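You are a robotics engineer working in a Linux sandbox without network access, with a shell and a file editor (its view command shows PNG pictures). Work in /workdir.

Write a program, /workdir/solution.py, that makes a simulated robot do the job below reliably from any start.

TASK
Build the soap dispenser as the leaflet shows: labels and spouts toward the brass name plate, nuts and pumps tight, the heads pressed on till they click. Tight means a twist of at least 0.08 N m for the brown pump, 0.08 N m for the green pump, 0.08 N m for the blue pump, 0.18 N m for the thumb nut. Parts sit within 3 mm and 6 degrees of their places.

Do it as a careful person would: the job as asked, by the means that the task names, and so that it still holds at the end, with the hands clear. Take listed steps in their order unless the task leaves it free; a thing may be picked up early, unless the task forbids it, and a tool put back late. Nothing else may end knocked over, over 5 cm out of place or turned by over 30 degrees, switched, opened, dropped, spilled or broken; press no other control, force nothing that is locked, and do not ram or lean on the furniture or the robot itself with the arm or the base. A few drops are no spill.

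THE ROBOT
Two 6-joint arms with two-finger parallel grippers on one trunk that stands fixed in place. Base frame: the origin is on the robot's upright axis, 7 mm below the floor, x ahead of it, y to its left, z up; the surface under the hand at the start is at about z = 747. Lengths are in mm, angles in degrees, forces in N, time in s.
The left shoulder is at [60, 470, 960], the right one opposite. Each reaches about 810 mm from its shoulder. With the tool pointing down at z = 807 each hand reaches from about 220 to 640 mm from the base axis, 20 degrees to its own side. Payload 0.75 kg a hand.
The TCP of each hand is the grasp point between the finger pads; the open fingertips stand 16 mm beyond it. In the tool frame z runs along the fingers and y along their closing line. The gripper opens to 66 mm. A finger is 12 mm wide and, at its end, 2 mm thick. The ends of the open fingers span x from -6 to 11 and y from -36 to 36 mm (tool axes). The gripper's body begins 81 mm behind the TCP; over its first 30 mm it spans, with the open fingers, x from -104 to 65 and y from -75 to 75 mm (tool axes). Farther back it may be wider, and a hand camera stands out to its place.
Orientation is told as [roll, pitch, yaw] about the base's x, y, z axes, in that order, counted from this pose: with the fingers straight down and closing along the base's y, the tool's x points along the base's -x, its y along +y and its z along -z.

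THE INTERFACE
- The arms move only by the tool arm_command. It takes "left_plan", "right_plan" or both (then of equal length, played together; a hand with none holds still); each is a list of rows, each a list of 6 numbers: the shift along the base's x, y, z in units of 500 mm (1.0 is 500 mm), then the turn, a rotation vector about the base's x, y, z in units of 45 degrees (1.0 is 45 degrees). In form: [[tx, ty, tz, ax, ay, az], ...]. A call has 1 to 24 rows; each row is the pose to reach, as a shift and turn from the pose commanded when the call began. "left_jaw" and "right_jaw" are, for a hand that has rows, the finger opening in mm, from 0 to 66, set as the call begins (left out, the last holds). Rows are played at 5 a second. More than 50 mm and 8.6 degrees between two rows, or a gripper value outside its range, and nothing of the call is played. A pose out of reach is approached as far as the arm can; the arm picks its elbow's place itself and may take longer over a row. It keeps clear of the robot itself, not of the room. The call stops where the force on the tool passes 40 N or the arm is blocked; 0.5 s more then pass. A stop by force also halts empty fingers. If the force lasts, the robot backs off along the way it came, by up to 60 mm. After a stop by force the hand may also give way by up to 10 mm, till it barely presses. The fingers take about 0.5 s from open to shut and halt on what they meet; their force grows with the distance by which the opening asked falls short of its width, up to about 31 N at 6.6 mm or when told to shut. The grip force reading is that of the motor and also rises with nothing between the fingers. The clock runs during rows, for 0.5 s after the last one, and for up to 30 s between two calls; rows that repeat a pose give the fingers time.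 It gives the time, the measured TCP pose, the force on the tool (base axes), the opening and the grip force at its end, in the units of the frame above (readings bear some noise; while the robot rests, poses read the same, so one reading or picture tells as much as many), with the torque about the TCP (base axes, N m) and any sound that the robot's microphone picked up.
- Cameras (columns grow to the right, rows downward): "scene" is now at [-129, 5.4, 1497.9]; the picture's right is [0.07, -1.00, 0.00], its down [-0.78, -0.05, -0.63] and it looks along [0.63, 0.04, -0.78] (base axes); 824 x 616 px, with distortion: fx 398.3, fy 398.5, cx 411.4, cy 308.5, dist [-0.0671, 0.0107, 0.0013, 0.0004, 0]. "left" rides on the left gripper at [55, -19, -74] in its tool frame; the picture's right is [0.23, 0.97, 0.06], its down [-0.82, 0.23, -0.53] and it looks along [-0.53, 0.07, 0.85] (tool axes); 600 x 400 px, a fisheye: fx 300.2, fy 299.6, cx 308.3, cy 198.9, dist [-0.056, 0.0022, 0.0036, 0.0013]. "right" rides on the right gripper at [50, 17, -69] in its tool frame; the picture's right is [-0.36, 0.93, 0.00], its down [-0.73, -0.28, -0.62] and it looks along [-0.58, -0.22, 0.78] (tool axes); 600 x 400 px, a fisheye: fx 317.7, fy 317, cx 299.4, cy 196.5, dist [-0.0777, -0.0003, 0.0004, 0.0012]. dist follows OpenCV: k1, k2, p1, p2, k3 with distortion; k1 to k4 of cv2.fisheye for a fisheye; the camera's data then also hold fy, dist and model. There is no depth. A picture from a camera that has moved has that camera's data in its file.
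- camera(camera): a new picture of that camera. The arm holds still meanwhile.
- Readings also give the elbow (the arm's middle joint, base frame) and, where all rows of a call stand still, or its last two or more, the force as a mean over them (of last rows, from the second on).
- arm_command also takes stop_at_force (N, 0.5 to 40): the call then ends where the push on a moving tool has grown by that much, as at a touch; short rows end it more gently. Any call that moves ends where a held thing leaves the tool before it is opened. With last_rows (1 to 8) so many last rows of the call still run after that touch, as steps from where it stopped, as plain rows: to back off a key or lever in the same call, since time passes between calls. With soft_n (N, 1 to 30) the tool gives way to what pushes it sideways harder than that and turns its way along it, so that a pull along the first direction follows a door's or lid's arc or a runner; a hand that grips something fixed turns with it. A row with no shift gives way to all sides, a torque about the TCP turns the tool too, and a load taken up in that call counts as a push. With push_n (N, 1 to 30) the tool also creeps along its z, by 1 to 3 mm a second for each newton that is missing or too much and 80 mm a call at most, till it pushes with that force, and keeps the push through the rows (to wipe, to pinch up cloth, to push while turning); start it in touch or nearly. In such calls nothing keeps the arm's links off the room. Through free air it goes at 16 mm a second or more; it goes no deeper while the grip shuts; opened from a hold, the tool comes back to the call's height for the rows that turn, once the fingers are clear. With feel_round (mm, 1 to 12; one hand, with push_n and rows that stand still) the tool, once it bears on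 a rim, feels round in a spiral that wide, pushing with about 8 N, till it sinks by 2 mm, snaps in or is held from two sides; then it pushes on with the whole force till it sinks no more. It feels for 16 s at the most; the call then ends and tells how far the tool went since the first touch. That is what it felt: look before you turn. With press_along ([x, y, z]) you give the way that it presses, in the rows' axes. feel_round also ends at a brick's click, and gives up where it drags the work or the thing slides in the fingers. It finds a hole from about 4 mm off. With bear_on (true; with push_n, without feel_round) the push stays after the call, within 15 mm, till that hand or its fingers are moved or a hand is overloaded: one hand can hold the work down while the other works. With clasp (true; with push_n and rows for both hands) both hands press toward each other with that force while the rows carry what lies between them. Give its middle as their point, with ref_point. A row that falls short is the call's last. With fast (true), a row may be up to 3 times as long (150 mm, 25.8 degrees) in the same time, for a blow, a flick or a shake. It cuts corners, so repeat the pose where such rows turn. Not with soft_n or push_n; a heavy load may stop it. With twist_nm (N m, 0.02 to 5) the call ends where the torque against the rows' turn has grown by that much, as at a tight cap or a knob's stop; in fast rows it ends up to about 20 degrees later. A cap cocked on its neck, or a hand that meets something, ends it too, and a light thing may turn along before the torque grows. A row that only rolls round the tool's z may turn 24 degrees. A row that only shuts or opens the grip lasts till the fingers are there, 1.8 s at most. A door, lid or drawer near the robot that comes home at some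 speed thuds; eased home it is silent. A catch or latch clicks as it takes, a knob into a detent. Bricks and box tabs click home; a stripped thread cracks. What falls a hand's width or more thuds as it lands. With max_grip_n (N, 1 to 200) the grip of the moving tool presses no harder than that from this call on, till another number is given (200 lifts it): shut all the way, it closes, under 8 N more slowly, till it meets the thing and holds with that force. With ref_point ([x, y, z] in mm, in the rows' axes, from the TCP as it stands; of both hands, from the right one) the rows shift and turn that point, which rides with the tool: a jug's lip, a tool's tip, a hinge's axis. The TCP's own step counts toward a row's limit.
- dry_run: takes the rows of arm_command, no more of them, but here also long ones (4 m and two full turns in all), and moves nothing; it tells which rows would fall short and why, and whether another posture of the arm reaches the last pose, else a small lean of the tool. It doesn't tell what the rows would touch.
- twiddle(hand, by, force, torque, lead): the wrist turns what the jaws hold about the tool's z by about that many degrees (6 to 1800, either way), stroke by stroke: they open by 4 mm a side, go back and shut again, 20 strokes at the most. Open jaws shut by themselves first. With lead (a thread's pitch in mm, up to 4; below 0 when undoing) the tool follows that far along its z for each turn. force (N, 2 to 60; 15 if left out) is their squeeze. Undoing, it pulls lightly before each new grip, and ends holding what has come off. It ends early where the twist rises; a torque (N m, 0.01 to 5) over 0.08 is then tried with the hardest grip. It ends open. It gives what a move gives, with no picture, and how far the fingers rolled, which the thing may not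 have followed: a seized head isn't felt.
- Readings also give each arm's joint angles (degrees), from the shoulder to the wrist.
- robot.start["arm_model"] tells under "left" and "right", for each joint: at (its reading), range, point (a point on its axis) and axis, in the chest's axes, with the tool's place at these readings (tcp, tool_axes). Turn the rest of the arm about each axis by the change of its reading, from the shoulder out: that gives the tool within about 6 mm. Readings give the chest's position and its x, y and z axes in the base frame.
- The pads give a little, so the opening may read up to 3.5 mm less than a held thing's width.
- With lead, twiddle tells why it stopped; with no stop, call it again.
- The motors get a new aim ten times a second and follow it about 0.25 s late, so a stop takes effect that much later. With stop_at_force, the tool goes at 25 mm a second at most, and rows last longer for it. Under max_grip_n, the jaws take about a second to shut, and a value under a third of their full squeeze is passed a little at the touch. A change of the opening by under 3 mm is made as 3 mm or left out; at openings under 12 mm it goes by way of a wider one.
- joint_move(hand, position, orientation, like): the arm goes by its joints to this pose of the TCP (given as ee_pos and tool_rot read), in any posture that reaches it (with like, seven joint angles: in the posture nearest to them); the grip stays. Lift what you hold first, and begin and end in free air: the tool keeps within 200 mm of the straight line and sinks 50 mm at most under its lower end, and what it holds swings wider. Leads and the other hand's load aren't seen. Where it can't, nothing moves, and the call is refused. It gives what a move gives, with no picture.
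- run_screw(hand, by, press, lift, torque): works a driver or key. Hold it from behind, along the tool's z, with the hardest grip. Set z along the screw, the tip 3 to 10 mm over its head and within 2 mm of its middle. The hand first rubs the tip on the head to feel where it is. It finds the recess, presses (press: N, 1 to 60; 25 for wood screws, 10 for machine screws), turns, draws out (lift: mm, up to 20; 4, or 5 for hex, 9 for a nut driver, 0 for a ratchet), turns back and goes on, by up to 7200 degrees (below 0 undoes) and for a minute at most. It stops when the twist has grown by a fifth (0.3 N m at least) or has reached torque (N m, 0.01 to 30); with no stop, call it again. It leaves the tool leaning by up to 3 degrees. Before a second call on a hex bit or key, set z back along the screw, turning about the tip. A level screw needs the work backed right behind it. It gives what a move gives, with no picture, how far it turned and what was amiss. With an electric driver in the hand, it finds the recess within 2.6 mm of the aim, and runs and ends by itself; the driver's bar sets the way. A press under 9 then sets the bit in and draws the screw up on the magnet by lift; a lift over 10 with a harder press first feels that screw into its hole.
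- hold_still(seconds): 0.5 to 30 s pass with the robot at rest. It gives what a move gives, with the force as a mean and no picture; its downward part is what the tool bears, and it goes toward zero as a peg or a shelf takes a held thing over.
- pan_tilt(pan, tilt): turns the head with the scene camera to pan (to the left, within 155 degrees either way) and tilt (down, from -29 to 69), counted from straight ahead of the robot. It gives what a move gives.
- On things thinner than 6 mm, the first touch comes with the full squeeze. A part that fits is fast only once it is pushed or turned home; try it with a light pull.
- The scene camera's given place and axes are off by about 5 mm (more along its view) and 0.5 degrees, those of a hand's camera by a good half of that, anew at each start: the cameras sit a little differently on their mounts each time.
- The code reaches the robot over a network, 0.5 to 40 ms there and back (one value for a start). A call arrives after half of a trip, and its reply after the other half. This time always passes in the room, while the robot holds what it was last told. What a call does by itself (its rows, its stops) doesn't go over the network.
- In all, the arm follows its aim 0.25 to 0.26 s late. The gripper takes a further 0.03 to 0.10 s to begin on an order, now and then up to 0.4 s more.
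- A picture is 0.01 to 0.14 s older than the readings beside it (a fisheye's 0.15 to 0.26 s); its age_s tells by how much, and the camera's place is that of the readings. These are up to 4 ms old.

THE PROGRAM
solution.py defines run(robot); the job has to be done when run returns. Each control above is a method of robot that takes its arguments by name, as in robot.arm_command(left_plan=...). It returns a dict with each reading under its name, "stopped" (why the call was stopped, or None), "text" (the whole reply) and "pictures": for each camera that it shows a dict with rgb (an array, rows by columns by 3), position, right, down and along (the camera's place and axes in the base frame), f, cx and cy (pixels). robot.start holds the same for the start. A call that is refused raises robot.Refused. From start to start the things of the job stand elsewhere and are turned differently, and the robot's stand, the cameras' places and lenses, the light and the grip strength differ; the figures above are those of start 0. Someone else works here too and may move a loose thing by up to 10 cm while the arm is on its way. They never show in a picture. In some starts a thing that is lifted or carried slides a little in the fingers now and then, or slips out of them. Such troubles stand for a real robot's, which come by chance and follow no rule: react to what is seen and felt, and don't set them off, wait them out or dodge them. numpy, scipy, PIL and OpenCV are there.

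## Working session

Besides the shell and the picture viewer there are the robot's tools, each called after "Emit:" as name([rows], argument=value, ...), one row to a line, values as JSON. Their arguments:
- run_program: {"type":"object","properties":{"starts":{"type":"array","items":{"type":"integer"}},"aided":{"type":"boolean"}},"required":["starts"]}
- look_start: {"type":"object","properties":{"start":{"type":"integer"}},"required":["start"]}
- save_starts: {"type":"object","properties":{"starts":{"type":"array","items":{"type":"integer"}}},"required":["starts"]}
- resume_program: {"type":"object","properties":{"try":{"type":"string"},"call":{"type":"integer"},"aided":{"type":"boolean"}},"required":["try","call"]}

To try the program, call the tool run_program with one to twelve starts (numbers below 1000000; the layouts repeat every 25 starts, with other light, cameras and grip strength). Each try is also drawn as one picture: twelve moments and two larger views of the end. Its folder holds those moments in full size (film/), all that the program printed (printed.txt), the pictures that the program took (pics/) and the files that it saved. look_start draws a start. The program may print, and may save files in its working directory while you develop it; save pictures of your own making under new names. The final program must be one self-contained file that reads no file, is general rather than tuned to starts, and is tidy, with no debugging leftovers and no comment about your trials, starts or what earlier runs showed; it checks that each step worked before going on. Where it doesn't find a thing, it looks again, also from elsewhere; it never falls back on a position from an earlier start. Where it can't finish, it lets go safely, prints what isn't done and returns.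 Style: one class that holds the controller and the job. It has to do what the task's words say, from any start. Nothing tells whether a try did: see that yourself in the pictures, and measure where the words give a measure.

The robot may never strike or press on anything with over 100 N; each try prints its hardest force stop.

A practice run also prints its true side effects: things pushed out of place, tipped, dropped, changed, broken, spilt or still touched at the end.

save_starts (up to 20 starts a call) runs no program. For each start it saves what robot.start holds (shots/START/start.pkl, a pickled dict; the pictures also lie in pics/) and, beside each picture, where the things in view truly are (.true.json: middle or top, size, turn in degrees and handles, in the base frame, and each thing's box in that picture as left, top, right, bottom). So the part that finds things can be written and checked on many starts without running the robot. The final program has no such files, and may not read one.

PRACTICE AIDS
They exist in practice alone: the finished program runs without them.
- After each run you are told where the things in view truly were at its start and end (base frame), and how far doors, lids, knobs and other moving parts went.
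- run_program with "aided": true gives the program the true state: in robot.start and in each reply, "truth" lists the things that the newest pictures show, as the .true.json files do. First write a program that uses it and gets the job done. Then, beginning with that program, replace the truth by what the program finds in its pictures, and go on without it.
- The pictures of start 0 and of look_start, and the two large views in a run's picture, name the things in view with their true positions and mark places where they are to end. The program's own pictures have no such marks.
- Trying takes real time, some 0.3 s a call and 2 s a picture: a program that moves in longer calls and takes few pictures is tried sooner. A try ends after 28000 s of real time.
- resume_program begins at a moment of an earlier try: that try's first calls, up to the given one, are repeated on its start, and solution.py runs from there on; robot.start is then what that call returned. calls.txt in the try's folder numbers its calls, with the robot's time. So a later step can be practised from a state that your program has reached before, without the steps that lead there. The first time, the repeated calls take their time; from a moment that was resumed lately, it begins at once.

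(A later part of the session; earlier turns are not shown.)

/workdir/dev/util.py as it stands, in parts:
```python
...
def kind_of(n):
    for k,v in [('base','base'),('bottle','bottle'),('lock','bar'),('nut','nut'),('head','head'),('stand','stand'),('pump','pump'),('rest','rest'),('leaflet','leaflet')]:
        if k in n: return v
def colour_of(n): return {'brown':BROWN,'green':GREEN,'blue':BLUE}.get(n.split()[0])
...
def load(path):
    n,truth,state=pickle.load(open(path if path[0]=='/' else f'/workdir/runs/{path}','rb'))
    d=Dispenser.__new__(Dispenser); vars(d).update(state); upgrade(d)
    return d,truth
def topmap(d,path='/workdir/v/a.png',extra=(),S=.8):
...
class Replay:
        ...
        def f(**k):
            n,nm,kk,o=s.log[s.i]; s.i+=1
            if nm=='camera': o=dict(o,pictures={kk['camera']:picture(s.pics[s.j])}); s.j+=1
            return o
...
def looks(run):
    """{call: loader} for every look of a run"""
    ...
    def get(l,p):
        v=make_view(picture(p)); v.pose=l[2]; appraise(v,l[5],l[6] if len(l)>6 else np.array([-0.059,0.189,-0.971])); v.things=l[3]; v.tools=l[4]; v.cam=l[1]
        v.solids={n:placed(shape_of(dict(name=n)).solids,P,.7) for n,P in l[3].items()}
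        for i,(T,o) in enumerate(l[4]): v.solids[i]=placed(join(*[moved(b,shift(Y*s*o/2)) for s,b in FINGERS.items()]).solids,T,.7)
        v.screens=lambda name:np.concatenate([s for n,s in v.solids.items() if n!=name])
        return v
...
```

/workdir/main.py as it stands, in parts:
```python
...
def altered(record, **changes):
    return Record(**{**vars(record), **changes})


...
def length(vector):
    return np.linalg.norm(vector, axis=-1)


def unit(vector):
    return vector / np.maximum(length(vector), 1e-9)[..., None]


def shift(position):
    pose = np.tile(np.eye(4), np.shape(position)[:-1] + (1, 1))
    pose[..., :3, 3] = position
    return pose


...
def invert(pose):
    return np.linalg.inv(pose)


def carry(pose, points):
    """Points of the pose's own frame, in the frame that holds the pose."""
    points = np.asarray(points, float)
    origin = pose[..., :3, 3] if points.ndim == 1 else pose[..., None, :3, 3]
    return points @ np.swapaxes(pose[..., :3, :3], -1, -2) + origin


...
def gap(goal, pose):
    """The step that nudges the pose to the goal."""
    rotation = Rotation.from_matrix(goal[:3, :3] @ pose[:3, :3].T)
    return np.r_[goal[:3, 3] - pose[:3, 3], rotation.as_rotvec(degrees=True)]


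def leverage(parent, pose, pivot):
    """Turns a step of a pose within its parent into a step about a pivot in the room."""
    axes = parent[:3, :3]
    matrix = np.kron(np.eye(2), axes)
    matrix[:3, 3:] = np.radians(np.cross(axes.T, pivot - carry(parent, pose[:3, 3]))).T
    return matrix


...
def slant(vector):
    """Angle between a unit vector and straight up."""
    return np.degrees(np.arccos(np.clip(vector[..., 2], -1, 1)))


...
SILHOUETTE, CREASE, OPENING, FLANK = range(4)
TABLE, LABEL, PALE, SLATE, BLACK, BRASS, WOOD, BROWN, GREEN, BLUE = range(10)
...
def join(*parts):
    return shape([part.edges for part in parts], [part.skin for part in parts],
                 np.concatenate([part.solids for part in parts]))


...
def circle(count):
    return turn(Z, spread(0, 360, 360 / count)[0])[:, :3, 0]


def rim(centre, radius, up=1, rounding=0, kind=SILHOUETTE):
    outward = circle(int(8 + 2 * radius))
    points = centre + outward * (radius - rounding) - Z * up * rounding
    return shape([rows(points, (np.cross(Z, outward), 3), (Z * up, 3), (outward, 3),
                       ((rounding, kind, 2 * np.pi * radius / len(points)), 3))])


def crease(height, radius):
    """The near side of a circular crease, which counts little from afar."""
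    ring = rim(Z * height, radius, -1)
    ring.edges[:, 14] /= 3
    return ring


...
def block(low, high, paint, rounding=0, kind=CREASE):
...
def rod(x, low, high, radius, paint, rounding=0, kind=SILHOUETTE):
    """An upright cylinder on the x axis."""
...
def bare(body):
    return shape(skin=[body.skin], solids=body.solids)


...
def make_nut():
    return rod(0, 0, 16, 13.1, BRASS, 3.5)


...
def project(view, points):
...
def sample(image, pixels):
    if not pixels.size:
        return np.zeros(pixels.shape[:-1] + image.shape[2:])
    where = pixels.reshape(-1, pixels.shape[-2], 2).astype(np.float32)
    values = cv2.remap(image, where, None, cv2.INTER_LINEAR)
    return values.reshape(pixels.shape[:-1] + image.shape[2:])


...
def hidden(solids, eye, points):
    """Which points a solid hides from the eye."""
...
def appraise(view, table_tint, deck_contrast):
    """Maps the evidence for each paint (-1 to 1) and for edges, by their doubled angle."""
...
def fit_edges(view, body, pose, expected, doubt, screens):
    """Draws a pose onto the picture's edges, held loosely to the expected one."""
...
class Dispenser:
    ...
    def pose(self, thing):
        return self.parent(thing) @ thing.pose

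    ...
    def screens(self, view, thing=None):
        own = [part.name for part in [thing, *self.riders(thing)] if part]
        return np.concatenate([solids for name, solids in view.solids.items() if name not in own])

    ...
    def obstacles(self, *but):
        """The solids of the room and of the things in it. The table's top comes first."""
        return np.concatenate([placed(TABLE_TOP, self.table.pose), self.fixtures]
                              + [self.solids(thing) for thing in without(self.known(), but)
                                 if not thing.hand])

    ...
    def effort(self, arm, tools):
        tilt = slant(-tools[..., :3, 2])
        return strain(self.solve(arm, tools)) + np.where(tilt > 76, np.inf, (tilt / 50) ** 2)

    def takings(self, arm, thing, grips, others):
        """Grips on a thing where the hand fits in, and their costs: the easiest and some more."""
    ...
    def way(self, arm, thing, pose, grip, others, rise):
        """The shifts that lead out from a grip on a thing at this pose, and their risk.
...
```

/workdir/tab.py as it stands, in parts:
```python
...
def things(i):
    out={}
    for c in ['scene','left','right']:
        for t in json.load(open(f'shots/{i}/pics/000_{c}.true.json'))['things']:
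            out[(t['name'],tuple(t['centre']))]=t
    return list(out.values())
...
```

View /workdir/v/a.png

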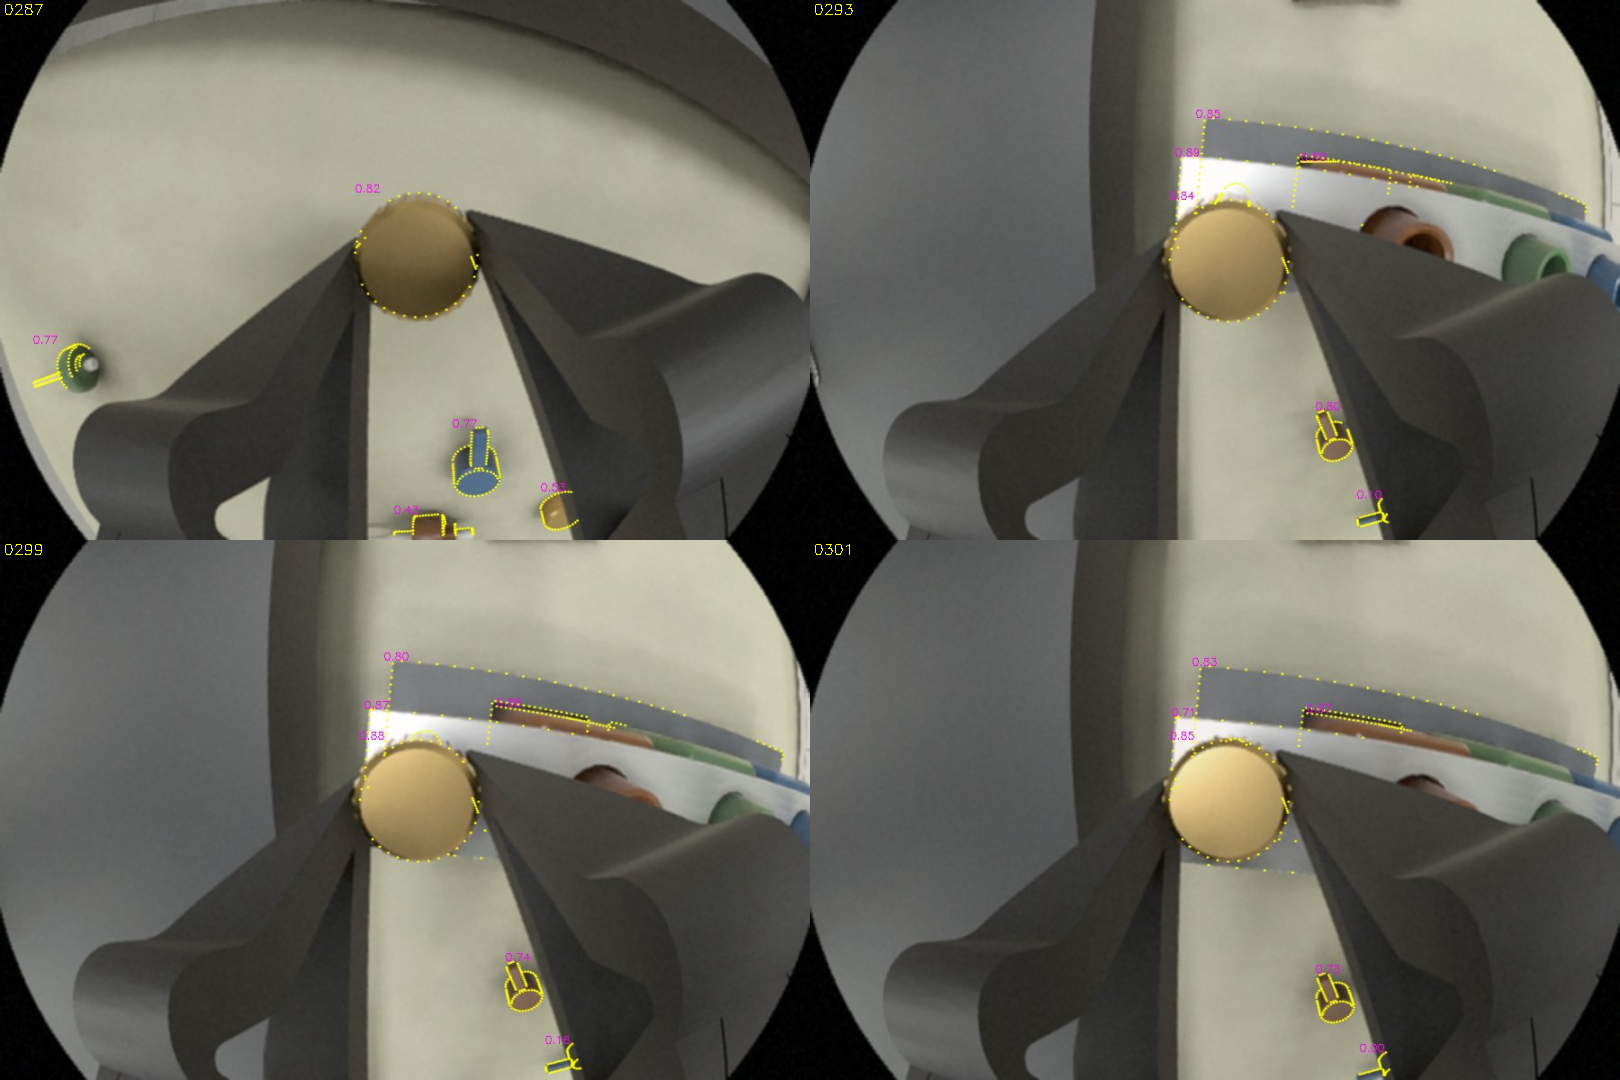

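```bash
cd /workdir && for s in 51 59 63; do ./lq 043_start$s | grep -B8 'nut has slid' | cut -c1-120; done; cat > dev/t43.py <<'E'
from util import *
# crops of a thing: t43 name run:call ...
name=sys.argv[1]; out=[]
for a in sys.argv[2:]:
    r,n=a.split(':'); v=looks(r)[int(n)]()
    P=min([P for k,P in v.things.items() if name in k],key=lambda P:length(P[:3,3]-v.pose[:3,3]))
    c=project(v,carry(P,8*Z)[None])[0]; R=int(21*v.focal[0]/length(carry(P,8*Z)-v.pose[:3,3]))
    im=cv2.getRectSubPix(v.image,(2*R,2*R),tuple(map(float,c))); im=cv2.resize(im,(400,400),interpolation=cv2.INTER_CUBIC)
    out.append((255*(im.clip(0,255)[...,::-1]/255)**.7).astype(np.uint8))
while len(out)%4: out.append(out[0]*0)
cv2.imwrite('/workdir/v/a.png',np.vstack([np.hstack(out[i:i+4]) for i in range(0,len(out),4)]))
E
./pt 043_start68 'first nut' | head -20
```

```text
[454] truly [ 1.23 -0.72 27.26 0. -0. ]
[456] line [-1.13 -0.34 9.88] [ 0.07 0.04 -0.05]
[456] truly [-0.31 -2.32 16.25 0. 0. ]
[458] line [-0.82 0.41 3.69] [ 0.18 0.03 -0.1 ]
[458] truly [-1.25 -2.01 10.25 0. 0. ]
[460] slid second nut 19.2
[460] jump second nut [ 37.35 3.27 1.19 -1.46 4.08 -18. 1.35]
[460] stray [ 0.56 -0.82 -0.68 -17.37 -6.95 -0.68]
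Trouble: the second nut has slid in the fingers
[285] seated lock bar [-1.39 0.47 -0.28 0.14 -0.5 0.4 ] 80 92
[285] truly [ 1.25 0.11 -0.5 0. 0.67]
[285] BEGIN first nut t 474.6
[285] move first nut right 2.7 [236.05 132.56 858.16] 26 17.9 [ 0. 0. 70.]
[297] gripped first nut 25.0 [ 0.8 -0.4 -0.55 -0.4 0.18 -0.16]
[301] jump first nut [25.21 -0.47 -0.33 -4.76 1.66 2.56 0.85]
[303] slid first nut 3.0
[305] stray [ 0.25 0.31 8. 0.47 1.89 -0.87]
Trouble: the first nut has slid in the fingers
[351] line [ 0.15 0.94 -1.11] [ 0.09 -0.02 0.09]
[351] truly [ 1.86 -0.45 8.64 2. 0. ]
[353] jump base [28.95 2.09 -2.17 0.55 -0.17 -0.88 -0.59]
[353] line [-1.88 0.64 -2.41] [-0.16 0.68 0.55]
[353] truly [-0.67 -0.21 7.63 5. -0. ]
[355] slid first nut 4.2
[355] jump first nut [ 59.86 1.64 1.22 -4.34 -21.84 2.78 1.19]
[355] stray [ 4.63 -1.27 0.84 3.32 23.38 -0.03]
Trouble: the first nut has slid in the fingers
[364] BEGIN first nut t 592.1
[364] move first nut right 1.9 [ 390.24 -210.21 852.06] 26 0.0 [ 0. 0. 70.]
[379] gripped first nut 25.2 [-1.85 -1.58 -2.03 0.12 -0.3 -0.04]
[389] line [ 0.79 0.36 19.42] [-0.12 -0.04 0.05]
[389] truly [ 0.78 0.91 28.76 2. 0. ]
[391] line [0.74 0.32 9.83] [-0. -0.05 0.06]
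[391] truly [ 0.78 -0.1 19.75 2. -0. ]
[393] line [-0.58 0.85 3.01] [0.11 0.3 0.15]
[393] truly [-0.23 -1.05 12.74 2. 0. ]
[395] line [0.23 0.73 2.13] [0.13 0.32 0.19]
[395] truly [-0.19 -0.03 11.74 2. -0. ]
[397] line [-0.15 -0.72 0.86] [0.1 0.47 0.23]
[397] truly [ 1.81 -0.05 10.74 2. -0. ]
[399] line [-0.47 1.37 0.51] [ 0.23 0.09 -0.33]
[399] truly [-1.21 -0.98 9.73 2. 0. ]
[401] line [-0.36 0.36 -1.08] [0.03 0.1 0.22]
[401] truly [ 0.82 -0.06 8.74 2. 0. ]
[403] slid first nut 2.0
[403] sunk [ 0.79 0.58 6.51 -0.16 -5.44 -0.01] [-0.3, 0.8, 11.4]
[403] truly [-0.18 -0.06 6.74 0. 0. ]
```

```bash
cd /workdir/dev && python t43.py nut 043_start50:281 043_start50:287 043_start50:293 043_start68:389 043_start68:403 043_start51:456 043_start51:460 043_start63:353 043_start63:355 043_start59:301 043_start59:303 043_start71:539; cat t37.py
```

```text
from util import *
# relative error held part - support, along the camera's line of sight, near the last gate
def centre(kind,P):
    return carry(P,{'pump':-31*Z,'bottle':61*Z,'head':np.array([0,-11.5,10.]),'nut':8*Z}[kind])
rows={'pump':[], 'head':[]}
for r in sorted(glob.glob('/workdir/runs/03[569]_start*')):
    try: log={l[0]:l[3] for l in pickle.load(open(r+'/log.pkl','rb')) if l[1]=='camera'}
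    except Exception: continue
    f=open(r+'/looks.pkl','rb'); L=[]
    while f.peek(1): L.append(pickle.load(f))
    last={}; acc={}
    for l in L:
        for t in log[l[0]].get('truth',[]): last[t['name']]=t
        if l[1]=='scene': continue
        tool,op=l[4][l[1]=='right']
        for col in ('brown','green','blue'):
            for k,s,lo,hi in (('pump','bottle',108+14,108+22),('head','pump',26+10,26+18)):
                a,b=f'{col} {k}',f'{col} {s}'
                if a not in l[3] or b not in l[3]: continue
                A,B=l[3][a],l[3][b]; rel=A[:3,3]-B[:3,3]
                if not(length(rel[:2])<6 and lo<rel[2]<hi and length(tool[:3,3]-A[:3,3])<40): continue
                ta=[t for n,t in last.items() if kind_of(n)==k and n.startswith(col)][0]; tb=[t for n,t in last.items() if kind_of(n)==s and n.startswith(col)][0]
                if ta['tilt']>2: continue
                e=(centre(k,A)-centre(s,B))-(np.array(ta['centre'])-tb['centre'])
                u=unit((A[:3,3]-l[2][:3,3])*(1,1,0)); v=np.cross(Z,u)
                acc.setdefault((k,col,l[1]),[]).append([e@u,e@v,e[2],slant(-tool[:3,2])*np.sign(tool[2,0]), np.degrees(np.arcsin(unit(l[2][:3,3]-A[:3,3])[2]))])
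    for (k,col,cam),E in acc.items():
        rows[k].append((os.path.basename(r),col,cam,len(E),np.mean(E[:4],0)))
for k,R in rows.items():
    print(k)
    for x in sorted(R,key=lambda x:x[4][4]): print('  ',*x[:4],x[4].round(1))
    E=np.array([x[4] for x in R]); print(E.mean(0),E.std(0))
```

View /workdir/v/a.png

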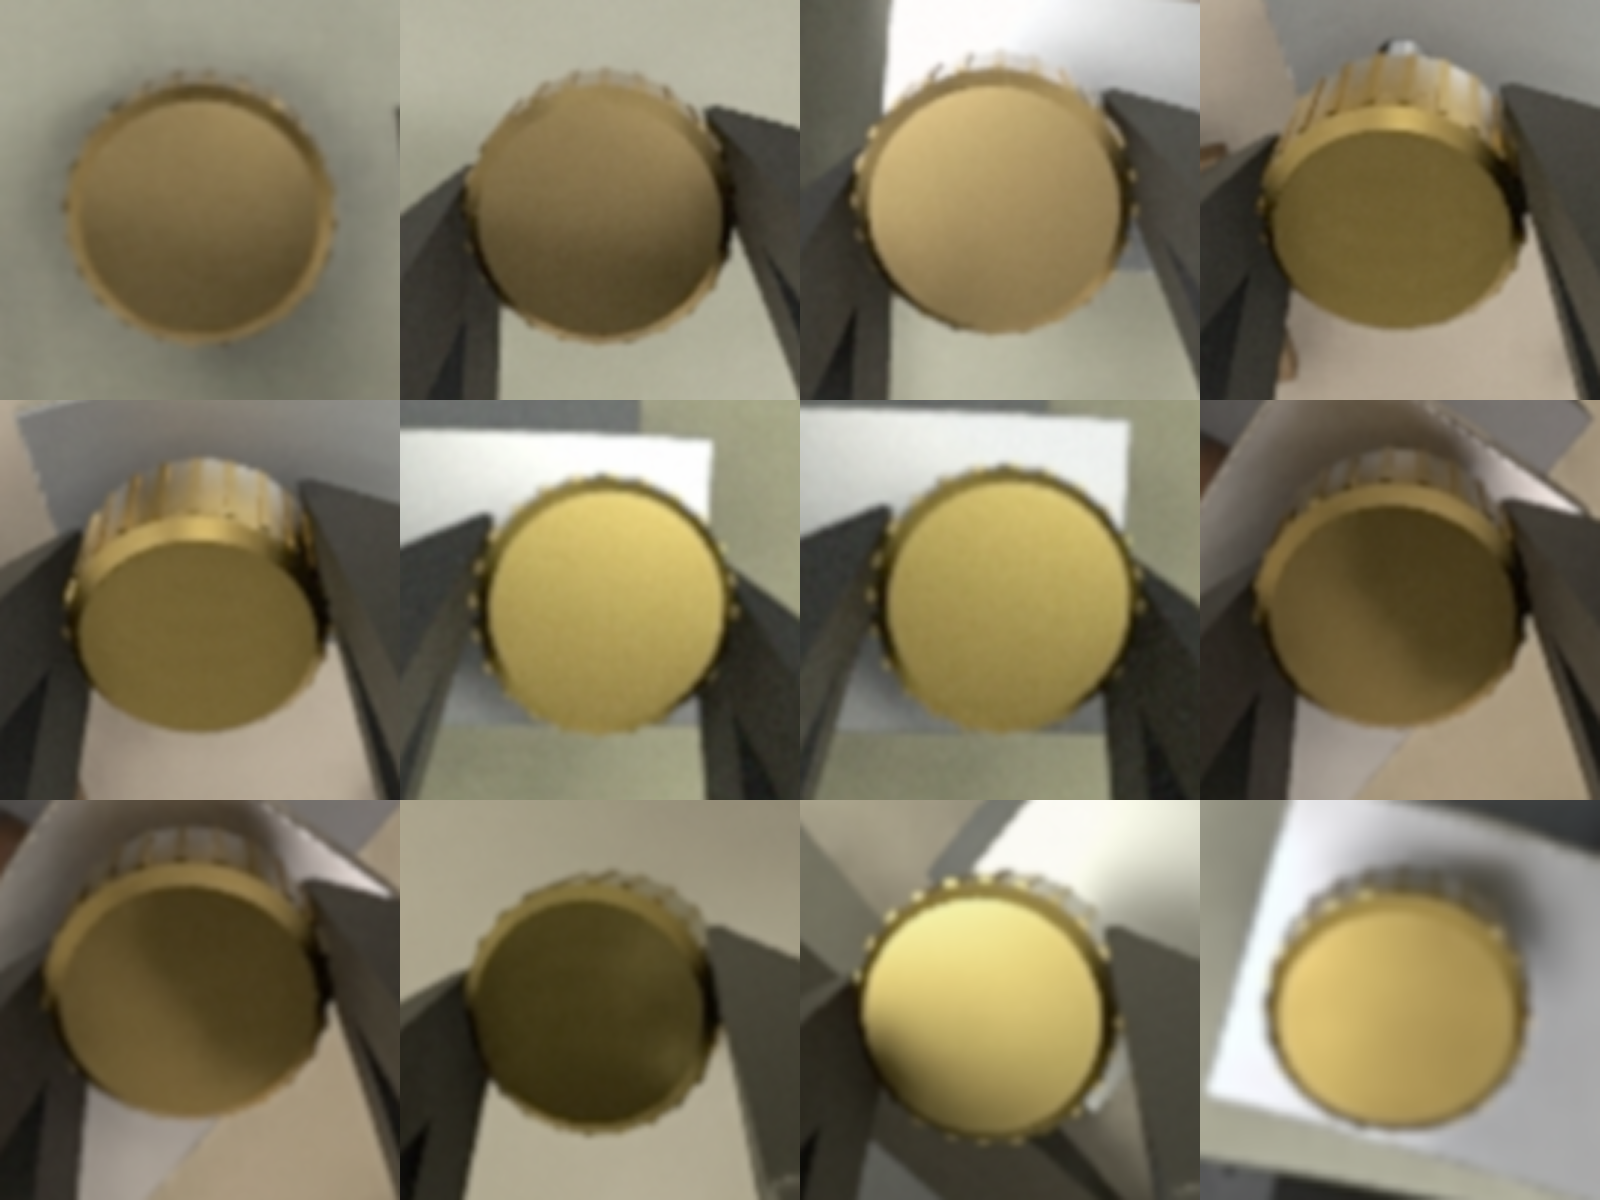

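```bash
cd /workdir/dev && cat > t44.py <<'E'
from util import *
# collect close nut pictures (held or not) with the filter's pose
S=[]
for r in sorted(glob.glob('/workdir/runs/043_start*')+glob.glob('/workdir/runs/039_start*')):
    r=os.path.basename(r); f=open(f'/workdir/runs/{r}/looks.pkl','rb'); L=[]
    while f.peek(1): L.append(pickle.load(f))
    G=looks(r); log={l[0]:l[3] for l in pickle.load(open(f'/workdir/runs/{r}/log.pkl','rb')) if l[1]=='camera'}
    for l in L:
        if l[1]=='scene': continue
        for n,P in l[3].items():
            tool,op=l[4][l[1]=='right']
            if 'nut' in n and length(P[:3,3]-tool[:3,3])<50:
                S.append((r,l[0],n,op<28))
pickle.dump(S,open('nuts.pkl','wb')); print(len(S),sum(s[3] for s in S))
from scipy.optimize import minimize
out=circle(72); res=[]; last=None
for r,n,name,held in S:
    if (r,name,held)==last: continue
    last=(r,name,held); v=looks(r)[n](); P=v.things[name]; scr=v.screens(name); eye=carry(invert(P),v.pose[:3,3])
    def ring(P,rad,z,m):
        p=carry(P,out[m]*rad+Z*z); px=project(v,p); nn=unit(project(v,carry(P,out[m]*(rad+.1)+Z*z))-px)
        c=sample(v.image,np.stack([px+.6*nn,px-.6*nn],1)); return np.sqrt(length(c[:,0]-c[:,1])+1).mean()
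    m1=~hidden(scr,v.pose[:3,3],carry(P,out*11.7+16*Z)); m2=(out@unit(eye*(1,1,0))>.3)&~hidden(scr,v.pose[:3,3],carry(P,out*13+14*Z))
    if m2.sum()<10: continue
    best=max(((ring(shift((x,y,0))@P,rad,16,m1),x,y,rad) for x in np.arange(-1,1.1,.25) for y in np.arange(-1,1.1,.25) for rad in np.arange(10.8,12.5,.15)))
    Q=shift((best[1],best[2],0))@P
    z=max((ring(Q,13,z,m2),z) for z in np.arange(12,15.3,.1))
    res.append([held,*best,z[1],slant(unit(eye-16*Z))])
res=np.array(res)
for h in (0,1):
    R=res[res[:,0]==h]; print(len(R),np.percentile(R,[16,50,84],axis=0))
R=res[res[:,-1]>36]; print(len(R),np.percentile(R,[16,50,84],axis=0))
E
time python t44.py
```

```text
765 397
104 [[ 0.    3.91 -0.25 -1.   11.55 13.4  16.79]
 [ 0.    4.79  0.12  0.   11.85 14.6  29.29]
 [ 0.    6.09  1.    0.5  12.45 15.3  34.37]]
57 [[ 1.    4.7  -0.5  -0.5  11.4  13.5  18.34]
 [ 1.    5.4  -0.25  0.   11.55 14.3  33.88]
 [ 1.    6.05  0.25  0.51 12.   14.7  50.09]]
31 [[ 0.    4.09 -0.5  -0.3  11.4  14.2  41.63]
 [ 1.    5.19 -0.25  0.5  11.55 14.4  47.53]
 [ 1.    6.08 -0.25  0.75 11.55 14.62 60.03]]
real	0m36.139s
user	0m34.922s
sys	0m1.296s
```

```bash
cd /workdir/dev && cat > t45.py <<'E'
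from util import *
# held-part frames over the seat, with truth: cache
def centre(kind,P):
    return carry(P,{'pump':-31*Z,'bottle':61*Z,'head':np.array([0,-11.5,10.]),'nut':8*Z,'base':61*Z}[kind])
D=[]
for r in sorted(glob.glob('/workdir/runs/043_start*')+glob.glob('/workdir/runs/039_start*')):
    r=os.path.basename(r); f=open(f'/workdir/runs/{r}/looks.pkl','rb'); L=[]
    while f.peek(1): L.append(pickle.load(f))
    G=looks(r); log={l[0]:l[3] for l in pickle.load(open(f'/workdir/runs/{r}/log.pkl','rb')) if l[1]=='camera'}; last={}; cnt={}
    for l in L:
        T=log[l[0]].get('truth',[])
        for t in T: last[t['name']]=t
        if l[1]=='scene': continue
        tool,op=l[4][l[1]=='right']
        for n,P in l[3].items():
            k=kind_of(n)
            if k not in('nut','head','pump') or length(P[:3,3]-tool[:3,3])>35 or op>{'nut':27,'head':26,'pump':33}[k]: continue
            loc=invert(l[3]['base'])@P; h=loc[2,3]-{'nut':113.5+8.5,'head':146+10.5,'pump':120+14}[k]
            if abs(loc[1,3])>8 or not 1.5<h<30 or slant(P[:3,2])>10: continue
            c=[t for t in T if kind_of(t['name'])==k and (k=='nut' or t['name'][:4]==n[:4])]
            if not c: continue
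            t=min(c,key=lambda t:length(t['centre']-centre(k,P)))
            if t['tilt']>2 or cnt.get(n,0)>2: continue
            cnt[n]=cnt.get(n,0)+1
            E=[centre(kind_of(m),l[3][m])-u['centre'] for m in l[3] for u in last.values() if kind_of(m) in('base','bottle') and m in u['name']]
            true=shift(t['centre']+np.mean(E,0)-centre(k,P))@P
            v=G[l[0]](); scr=v.screens(n)
            D.append((r,l[0],n,Record(image=v.image.astype(np.float16),focal=v.focal,centre=v.centre,lens=v.lens,fisheye=True,pose=v.pose),P,true,tool,scr,l[5],l[6] if len(l)>6 else np.array([-0.059,0.189,-0.971])))
pickle.dump(D,open('/tmp/held.pkl','wb')); print(len(D))
E
time python t45.py; cat > t46.py <<'E'
from util import *
D=pickle.load(open('/tmp/held.pkl','rb'))
def ring(h,r,f1,f2,kind=CREASE,w=1):
    g=rim(Z*h,r,kind=kind); o=g.edges[:,9:12].copy()
    g.edges[:,6:9]=unit(Z*f1[0]+o*f1[1]); g.edges[:,9:12]=unit(Z*f2[0]+o*f2[1]); g.edges[:,14]*=w; return g
def knob(h,r,paint,flank,w=1,c=1.5,foot=0):
    b=rod(0,foot,h-c,flank,paint); b.edges=b.edges[(b.edges[:,13]==FLANK)|(b.edges[:,2]<3)]
    b.solids=rod(0,0,h,r,paint,2.6).solids; b.skin=rod(0,0,h,r,paint,2.6).skin
    return join(b,ring(h,r-c,(1,0),(1,1),w=w),ring(h-c,r,(1,1),(0,1),w=w))
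def pump(p,**k): return join(knob(18,16,p,16.15,**k),bare(rod(0,18,25,8,p)),rod(0,25,35.7,4,PALE,1.5),rod(0,-14,0,5.6,PALE),rod(0,-98,-19,2,PALE),*[crease(*g) for g in((18,8),(25,8),(35.7,3))])
def head(p,**k): return join(knob(20,12.5,p,12.45,**k),block((-3.9,-35.8,12.3),(3.9,-11.5,19.7),p,1.5,SILHOUETTE))
M=dict(nut=dict(old=lambda p:make_nut(),new=lambda p:knob(16,13,BRASS,13.2),foot=lambda p:knob(16,13,BRASS,13.3,foot=1)),
 head=dict(old=make_head,new=head),pump=dict(old=make_pump,new=pump))
for k in sys.argv[1:]:
  R={m:[] for m in M[k]}
  for r,n,name,v,P,true,tool,scr,tint,dc in D:
    if kind_of(name)!=k: continue
    v=altered(v,image=v.image.astype(np.float32)); appraise(v,tint,dc)
    u=unit((P[:3,3]-v.pose[:3,3])*(1,1,0)); B=np.array([u,np.cross(Z,u),Z]); el=90-slant(unit(v.pose[:3,3]-P[:3,3]))
    lev=leverage(tool,invert(tool)@P,P[:3,3])
    for m,f in M[k].items():
        b=f(colour_of(name)); row=[el]
        for sg in((.8,.3,.8,.7,1,.7),(3,.3,3,.7,4,.7)):
            s=fit_edges(v,b,P,P,lev@np.diag(sg)**2@lev.T+.16*np.eye(6),scr)
            pt=8*Z if k=='nut' else -31*Z if k=='pump' else np.array([0,-11.5,10])
            row+=[s.fit,*B@(carry(s.pose,pt)-carry(true,pt)),slant(s.pose[:3,2])]
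        R[m].append((r+name,row,invert(v.pose)@s.pose))
  for m in R:
    A=np.array([x[1] for x in R[m]]); J=np.array([gap(a[2],b[2]) for a,b in zip(R[m],R[m][1:]) if a[0]==b[0]])
    print(k,m,'jitter',np.sqrt((J**2).mean(0)))
    for lo,hi in((0,50),(50,65),(65,90)):
        a=A[(A[:,0]>lo)&(A[:,0]<=hi)]
        if len(a): print('  ',lo,len(a),a.mean(0)[1:],a.std(0)[1:])
E
time python t46.py nut head pump
```

```text
420
nut old jitter [0.13 0.99 1.22 2.26 4.73 6.69]
   0 24 [ 0.78  0.81 -0.29  0.18  0.53  0.79  0.87 -0.29  0.15  0.7 ] [0.05 0.87 0.68 0.57 0.33 0.05 0.91 0.68 0.61 0.42]
   50 49 [ 0.71  0.66 -0.04  0.27  0.68  0.71  0.52 -0.02  0.43  3.28] [0.06 0.66 0.7  0.79 0.48 0.06 0.69 0.69 0.94 2.15]
   65 31 [0.65 0.35 0.46 0.68 1.16 0.65 0.12 0.43 0.98 2.89] [0.07 0.83 0.76 1.43 1.03 0.08 0.85 0.79 1.66 1.72]
nut new jitter [0.08 0.88 0.92 1.92 4.71 6.64]
   0 24 [ 0.72  1.23 -0.22 -0.47  1.24  0.72  1.57 -0.23 -0.7   1.46] [0.05 1.01 0.68 0.58 0.66 0.05 1.06 0.68 0.57 0.73]
   50 49 [ 0.67  0.65 -0.08 -0.11  0.92  0.67  0.73 -0.08 -0.21  1.1 ] [0.04 0.69 0.66 0.73 0.42 0.04 0.7  0.66 0.74 0.54]
   65 31 [0.66 0.32 0.42 0.67 1.27 0.66 0.32 0.42 0.78 1.56] [0.05 0.7  0.74 0.78 1.35 0.04 0.7  0.75 0.7  1.63]
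nut foot jitter [0.09 0.84 0.95 2.03 4.79 6.69]
   0 24 [ 0.74  0.32 -0.21 -0.06  0.83  0.74  0.27 -0.21 -0.06  0.89] [0.05 0.74 0.68 0.52 0.53 0.05 0.68 0.68 0.49 0.54]
   50 49 [ 0.68  0.43 -0.08  0.1   0.73  0.68  0.4  -0.08  0.13  0.83] [0.04 0.67 0.66 0.72 0.39 0.04 0.69 0.66 0.72 0.48]
   65 31 [0.66 0.3  0.42 0.7  1.26 0.66 0.29 0.42 0.82 1.57] [0.04 0.71 0.75 0.79 1.45 0.04 0.71 0.75 0.72 1.84]
head old jitter [0.08 0.15 0.25 0.65 0.34 0.14]
   0 39 [ 0.67  0.86 -0.24  0.15  0.5   0.67  0.81 -0.24  0.19  0.52] [0.06 0.82 0.6  0.68 0.27 0.06 0.83 0.6  0.68 0.28]
   50 51 [ 0.62  0.44 -0.05  0.11  0.62  0.62  0.37 -0.05  0.22  0.68] [0.05 0.72 0.79 0.94 0.3  0.06 0.72 0.8  0.94 0.35]
   65 55 [ 0.61  0.01 -0.26  0.55  0.66  0.61 -0.05 -0.28  0.73  0.9 ] [0.06 0.55 0.6  0.62 0.43 0.06 0.55 0.59 0.77 0.66]
head new jitter [0.08 0.09 0.27 0.34 0.27 0.1 ]
   0 39 [ 0.6   1.02 -0.23 -0.04  0.54  0.6   1.01 -0.23 -0.05  0.59] [0.06 0.83 0.6  0.67 0.27 0.06 0.85 0.6  0.67 0.3 ]
   50 51 [ 0.57  0.48 -0.05 -0.04  0.65  0.57  0.42 -0.04  0.02  0.72] [0.06 0.71 0.81 0.92 0.32 0.06 0.71 0.81 0.92 0.36]
   65 55 [ 0.57  0.03 -0.28  0.27  0.69  0.57  0.   -0.31  0.34  0.84] [0.06 0.54 0.59 0.57 0.43 0.06 0.54 0.59 0.71 0.62]
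pump old jitter [0.05 0.05 0.27 0.53 0.28 0.14]
   0 36 [ 0.54 -1.97 -0.1   0.72  0.62  0.54 -2.18 -0.1   0.72  0.71] [0.1  1.75 0.57 0.79 0.32 0.1  1.73 0.58 0.79 0.31]
   50 51 [ 0.66  0.69 -0.07  0.67  0.65  0.66  0.71 -0.08  0.65  0.68] [0.11 1.17 0.53 0.97 1.25 0.11 1.18 0.54 0.97 1.25]
   65 81 [ 0.68  0.46 -0.05  0.72  0.5   0.68  0.47 -0.06  0.61  0.54] [0.06 0.57 0.57 0.64 0.37 0.06 0.55 0.57 0.68 0.42]
pump new jitter [0.04 0.05 0.24 0.51 0.26 0.17]
   0 36 [ 0.54 -2.45 -0.11  0.7   0.94  0.54 -2.81 -0.12  0.68  1.12] [0.1  0.82 0.58 0.79 1.01 0.1  1.17 0.58 0.81 1.39]
   50 51 [ 0.63  0.72 -0.07  0.91  0.71  0.63  0.73 -0.08  0.96  0.75] [0.11 1.14 0.52 0.98 1.23 0.1  1.15 0.52 0.99 1.23]
   65 81 [0.65 0.58 0.01 1.12 0.65 0.65 0.61 0.01 1.19 0.71] [0.06 0.57 0.55 0.54 0.4  0.06 0.57 0.53 0.51 0.44]
real	0m44.086s
user	0m42.608s
sys	0m1.258s

real	0m51.480s
user	1m4.801s
sys	0m3.234s
```

```bash
cd /workdir/dev && python - <<'E'
s=open('t46.py').read()
a=s.index('M=dict'); b=s.index('for k in sys')
s=s[:a]+'''M=dict(nut=dict(a=lambda p:knob(16,13,BRASS,13.3,foot=1.5),b=lambda p:knob(16,13.1,BRASS,13.3,foot=1.2,w=.5)),
 head=dict(a=lambda p:head(p,foot=.6),b=lambda p:head(p,foot=1.2),c=lambda p:head(p,foot=.6,c=1.2),d=lambda p:head(p,foot=.6,c=1.8)),pump=dict(a=lambda p:pump(p,foot=.6),b=lambda p:pump(p,c=1.2)))
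'''+s[b:]
open('t46.py','w').write(s)
E
python t46.py nut head pump; python t43.py head 043_start65:996 043_start65:1002 043_start65:1018 $(for s in 68 73 64; do ../pt 2>/dev/null; grep -A25 'BEGIN .* head' ../runs/043_start$s/dev.txt | grep ' line ' | awk -v s=$s 'NR%3==1{gsub(/[][]/,"",$1); print "043_start" s ":" $1}' | head -3; done)
```

```text
nut a jitter [0.09 0.83 0.98 2.07 4.84 6.67]
   0 24 [ 0.72 -0.16 -0.21  0.17  0.88  0.72 -0.46 -0.2   0.31  0.98] [0.05 0.66 0.68 0.52 0.4  0.05 0.58 0.68 0.48 0.38]
   50 49 [ 0.68  0.26 -0.09  0.27  0.79  0.68  0.15 -0.09  0.4   0.89] [0.04 0.66 0.66 0.71 0.43 0.04 0.66 0.66 0.71 0.51]
   65 31 [0.66 0.27 0.42 0.74 1.27 0.66 0.24 0.42 0.89 1.6 ] [0.04 0.72 0.75 0.81 1.45 0.04 0.74 0.75 0.72 1.85]
nut b jitter [0.09 0.85 1.   2.03 4.84 6.63]
   0 24 [ 0.73  0.22 -0.21 -0.07  0.86  0.74  0.1  -0.21 -0.05  0.94] [0.05 0.66 0.67 0.48 0.4  0.05 0.6  0.68 0.45 0.39]
   50 49 [ 0.69  0.51 -0.09 -0.08  0.82  0.69  0.49 -0.09 -0.09  0.93] [0.04 0.66 0.66 0.72 0.43 0.04 0.67 0.66 0.7  0.52]
   65 31 [0.66 0.38 0.41 0.34 1.29 0.67 0.4  0.42 0.32 1.6 ] [0.05 0.7  0.75 0.81 1.3  0.05 0.71 0.75 0.75 1.66]
head a jitter [0.08 0.09 0.25 0.31 0.24 0.1 ]
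   0 39 [ 0.61  0.42 -0.21  0.22  0.91  0.61  0.21 -0.21  0.33  1.04] [0.06 0.76 0.6  0.67 0.28 0.06 0.75 0.6  0.66 0.32]
   50 51 [ 0.58  0.29 -0.05  0.13  0.79  0.58  0.18 -0.05  0.25  0.9 ] [0.05 0.71 0.81 0.9  0.47 0.05 0.72 0.82 0.88 0.53]
   65 55 [ 0.57 -0.01 -0.28  0.3   0.73  0.57 -0.05 -0.31  0.4   0.89] [0.06 0.56 0.59 0.58 0.43 0.07 0.56 0.59 0.71 0.63]
head b jitter [0.08 0.09 0.24 0.3  0.24 0.1 ]
   0 39 [ 0.6  -0.16 -0.2   0.48  1.36  0.6  -0.57 -0.19  0.69  1.61] [0.06 0.72 0.6  0.66 0.3  0.06 0.73 0.61 0.66 0.35]
   50 51 [ 0.58  0.12 -0.06  0.28  1.07  0.58 -0.05 -0.06  0.47  1.23] [0.06 0.71 0.82 0.89 0.55 0.06 0.73 0.83 0.86 0.65]
   65 55 [ 0.57 -0.05 -0.28  0.34  0.83  0.57 -0.11 -0.32  0.45  1.03] [0.06 0.58 0.59 0.59 0.42 0.06 0.59 0.58 0.72 0.62]
head c jitter [0.08 0.13 0.32 0.53 0.31 0.1 ]
   0 39 [ 0.58  0.64 -0.21  0.02  1.2   0.58  0.49 -0.21  0.08  1.37] [0.05 0.78 0.6  0.67 0.35 0.05 0.79 0.61 0.68 0.41]
   50 51 [ 0.55  0.53 -0.05 -0.28  1.26  0.55  0.49 -0.05 -0.27  1.4 ] [0.05 0.74 0.81 0.89 0.59 0.05 0.75 0.81 0.88 0.68]
   65 55 [ 0.55  0.07 -0.3  -0.    1.09  0.55  0.07 -0.32 -0.03  1.32] [0.07 0.54 0.6  0.67 0.56 0.07 0.54 0.6  0.82 0.86]
head d jitter [0.06 0.07 0.16 0.23 0.2  0.11]
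   0 39 [ 0.58  0.25 -0.22  0.38  0.64  0.58  0.01 -0.21  0.52  0.74] [0.06 0.75 0.59 0.69 0.29 0.06 0.75 0.59 0.69 0.32]
   50 51 [ 0.56  0.11 -0.06  0.48  0.7   0.57 -0.05 -0.06  0.69  0.79] [0.05 0.71 0.82 0.9  0.31 0.05 0.72 0.83 0.88 0.37]
   65 55 [ 0.56 -0.11 -0.27  0.72  0.79  0.56 -0.19 -0.28  0.93  0.95] [0.06 0.59 0.58 0.58 0.43 0.06 0.6  0.56 0.63 0.61]
pump a jitter [0.04 0.05 0.38 0.51 0.24 0.2 ]
   0 36 [ 0.51 -3.21 -0.11  0.67  1.02  0.5  -4.17 -0.15  0.65  1.24] [0.1  0.93 0.58 0.82 1.09 0.1  1.27 0.57 0.86 1.38]
   50 51 [ 0.63  0.42 -0.08  0.97  0.63  0.62  0.35 -0.08  1.06  0.65] [0.11 1.15 0.52 0.98 1.2  0.11 1.17 0.53 0.99 1.21]
   65 81 [0.64 0.52 0.01 1.14 0.61 0.64 0.54 0.01 1.21 0.66] [0.05 0.57 0.55 0.55 0.38 0.06 0.57 0.53 0.51 0.42]
pump b jitter [0.04 0.05 0.23 0.52 0.29 0.14]
   0 36 [ 0.53 -2.06 -0.11  0.67  0.82  0.52 -2.29 -0.11  0.65  0.95] [0.1  0.79 0.58 0.79 0.88 0.1  1.06 0.58 0.81 1.25]
   50 51 [ 0.62  0.58 -0.08  0.51  0.62  0.62  0.59 -0.08  0.46  0.64] [0.1  1.16 0.52 0.99 1.19 0.1  1.18 0.52 1.   1.19]
   65 81 [ 0.64  0.53 -0.02  0.58  0.51  0.65  0.57 -0.02  0.47  0.55] [0.06 0.57 0.56 0.6  0.33 0.06 0.56 0.55 0.59 0.38]
```

View /workdir/v/a.png

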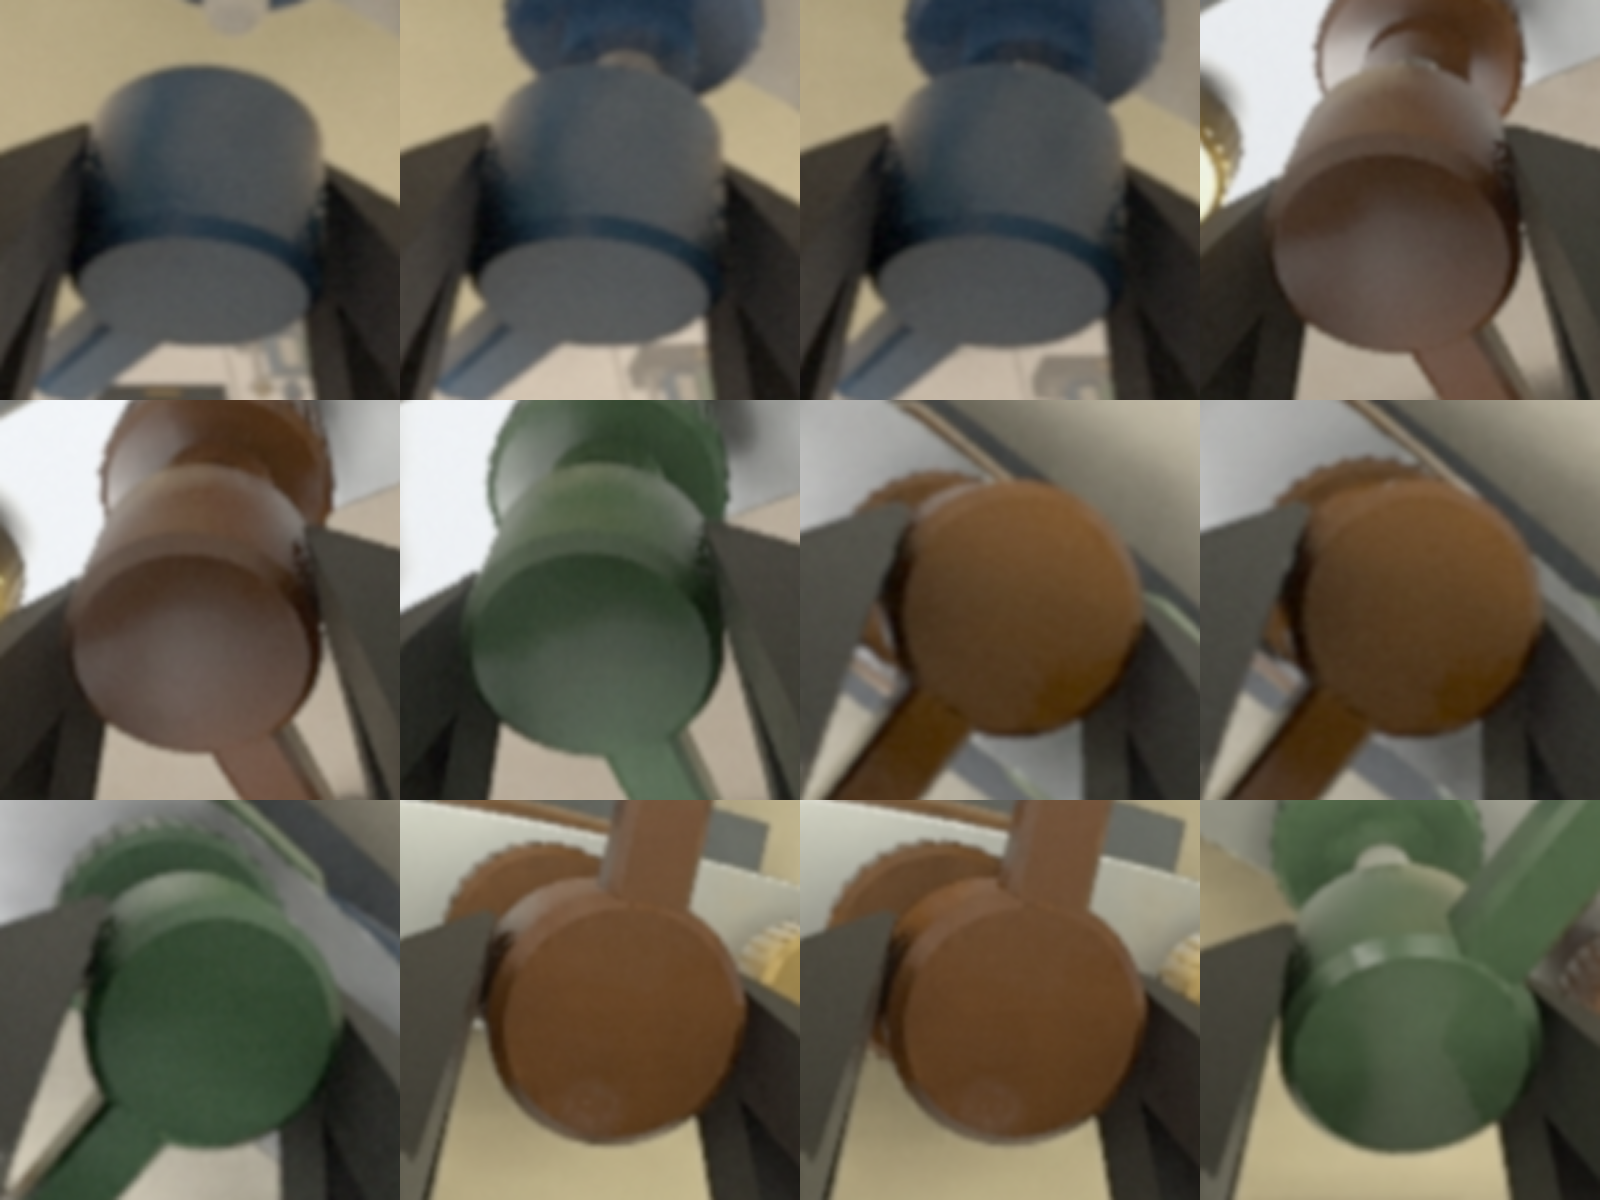

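```bash
cd /workdir/dev && cat > t47.py <<'E'
from util import *
ims=[]
for cp,name in (('043_start50/trouble348.pkl','first nut'),('043_start65/trouble1054.pkl','blue head'),('043_start71/trouble539.pkl','brown pump'),('043_start62/trouble113.pkl','brown head')):
    d,T=load(cp); t=[t for t in d.things if t.name==name][0]
    print(name,t.pose[:3,3],t.pose[:3,2],t.pose[:3,1],t.trust,[(u['centre'],u['yaw'],u['tilt']) for u in T.values() if kind_of(u['name'])==t.kind and length(u['centre']-t.pose[:3,3])<60])
    for a in d.arms:
        tools=t.pose@np.array([g.pose for g in t.grips]); e=d.effort(a,tools)
        g,c=d.takings(a,t,t.grips,d.obstacles(t)); print('  ',a.name,np.isfinite(e).sum(),len(g),c[:3],sum(bool(d.way(a,t,t.pose,x,d.obstacles(t),0)) for x in g))
    topmap(d,'/tmp/m.png',S=.5); ims.append(cv2.imread('/tmp/m.png'))
cv2.imwrite('/workdir/v/a.png',np.vstack([np.hstack(ims[:2]),np.hstack(ims[2:])]))
E
python t47.py
```

```text
first nut [205.16 214.87 756.05] [ 0.42 -0.91  0.01] [0.91 0.42 0.  ] 0.6610809065240942 [([208.0, 207.0, 760.0], -155.0, 90)]
   left 814 0 [] 0
   right 158 0 [] 0
blue head [286.08 407.18 758.76] [ 0.07 -0.03 -1.  ] [-0.33 -0.95  0.01] 0.6057681127992245 [([295.0, 415.0, 750.0], -121.0, 90)]
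   left 313 80 [0.73 0.76 0.87] 80
   right 0 0 [] 0
brown pump [693.04 -52.19 761.57] [ 0.2  -0.98 -0.01] [0.98 0.2  0.  ] 0.6074127476264439 [([685.0, -24.0, 762.0], 11.0, 90)]
   left 0 0 [] 0
   right 0 0 [] 0
brown head [ 647.45 -110.64  738.19] [-0. -0.  1.] [ 0.54 -0.84  0.  ] 0.7387444548799932 [([640.0, -101.0, 750.0], -148.0, 0)]
   left 0 0 [] 0
   right 11 0 [] 0
```

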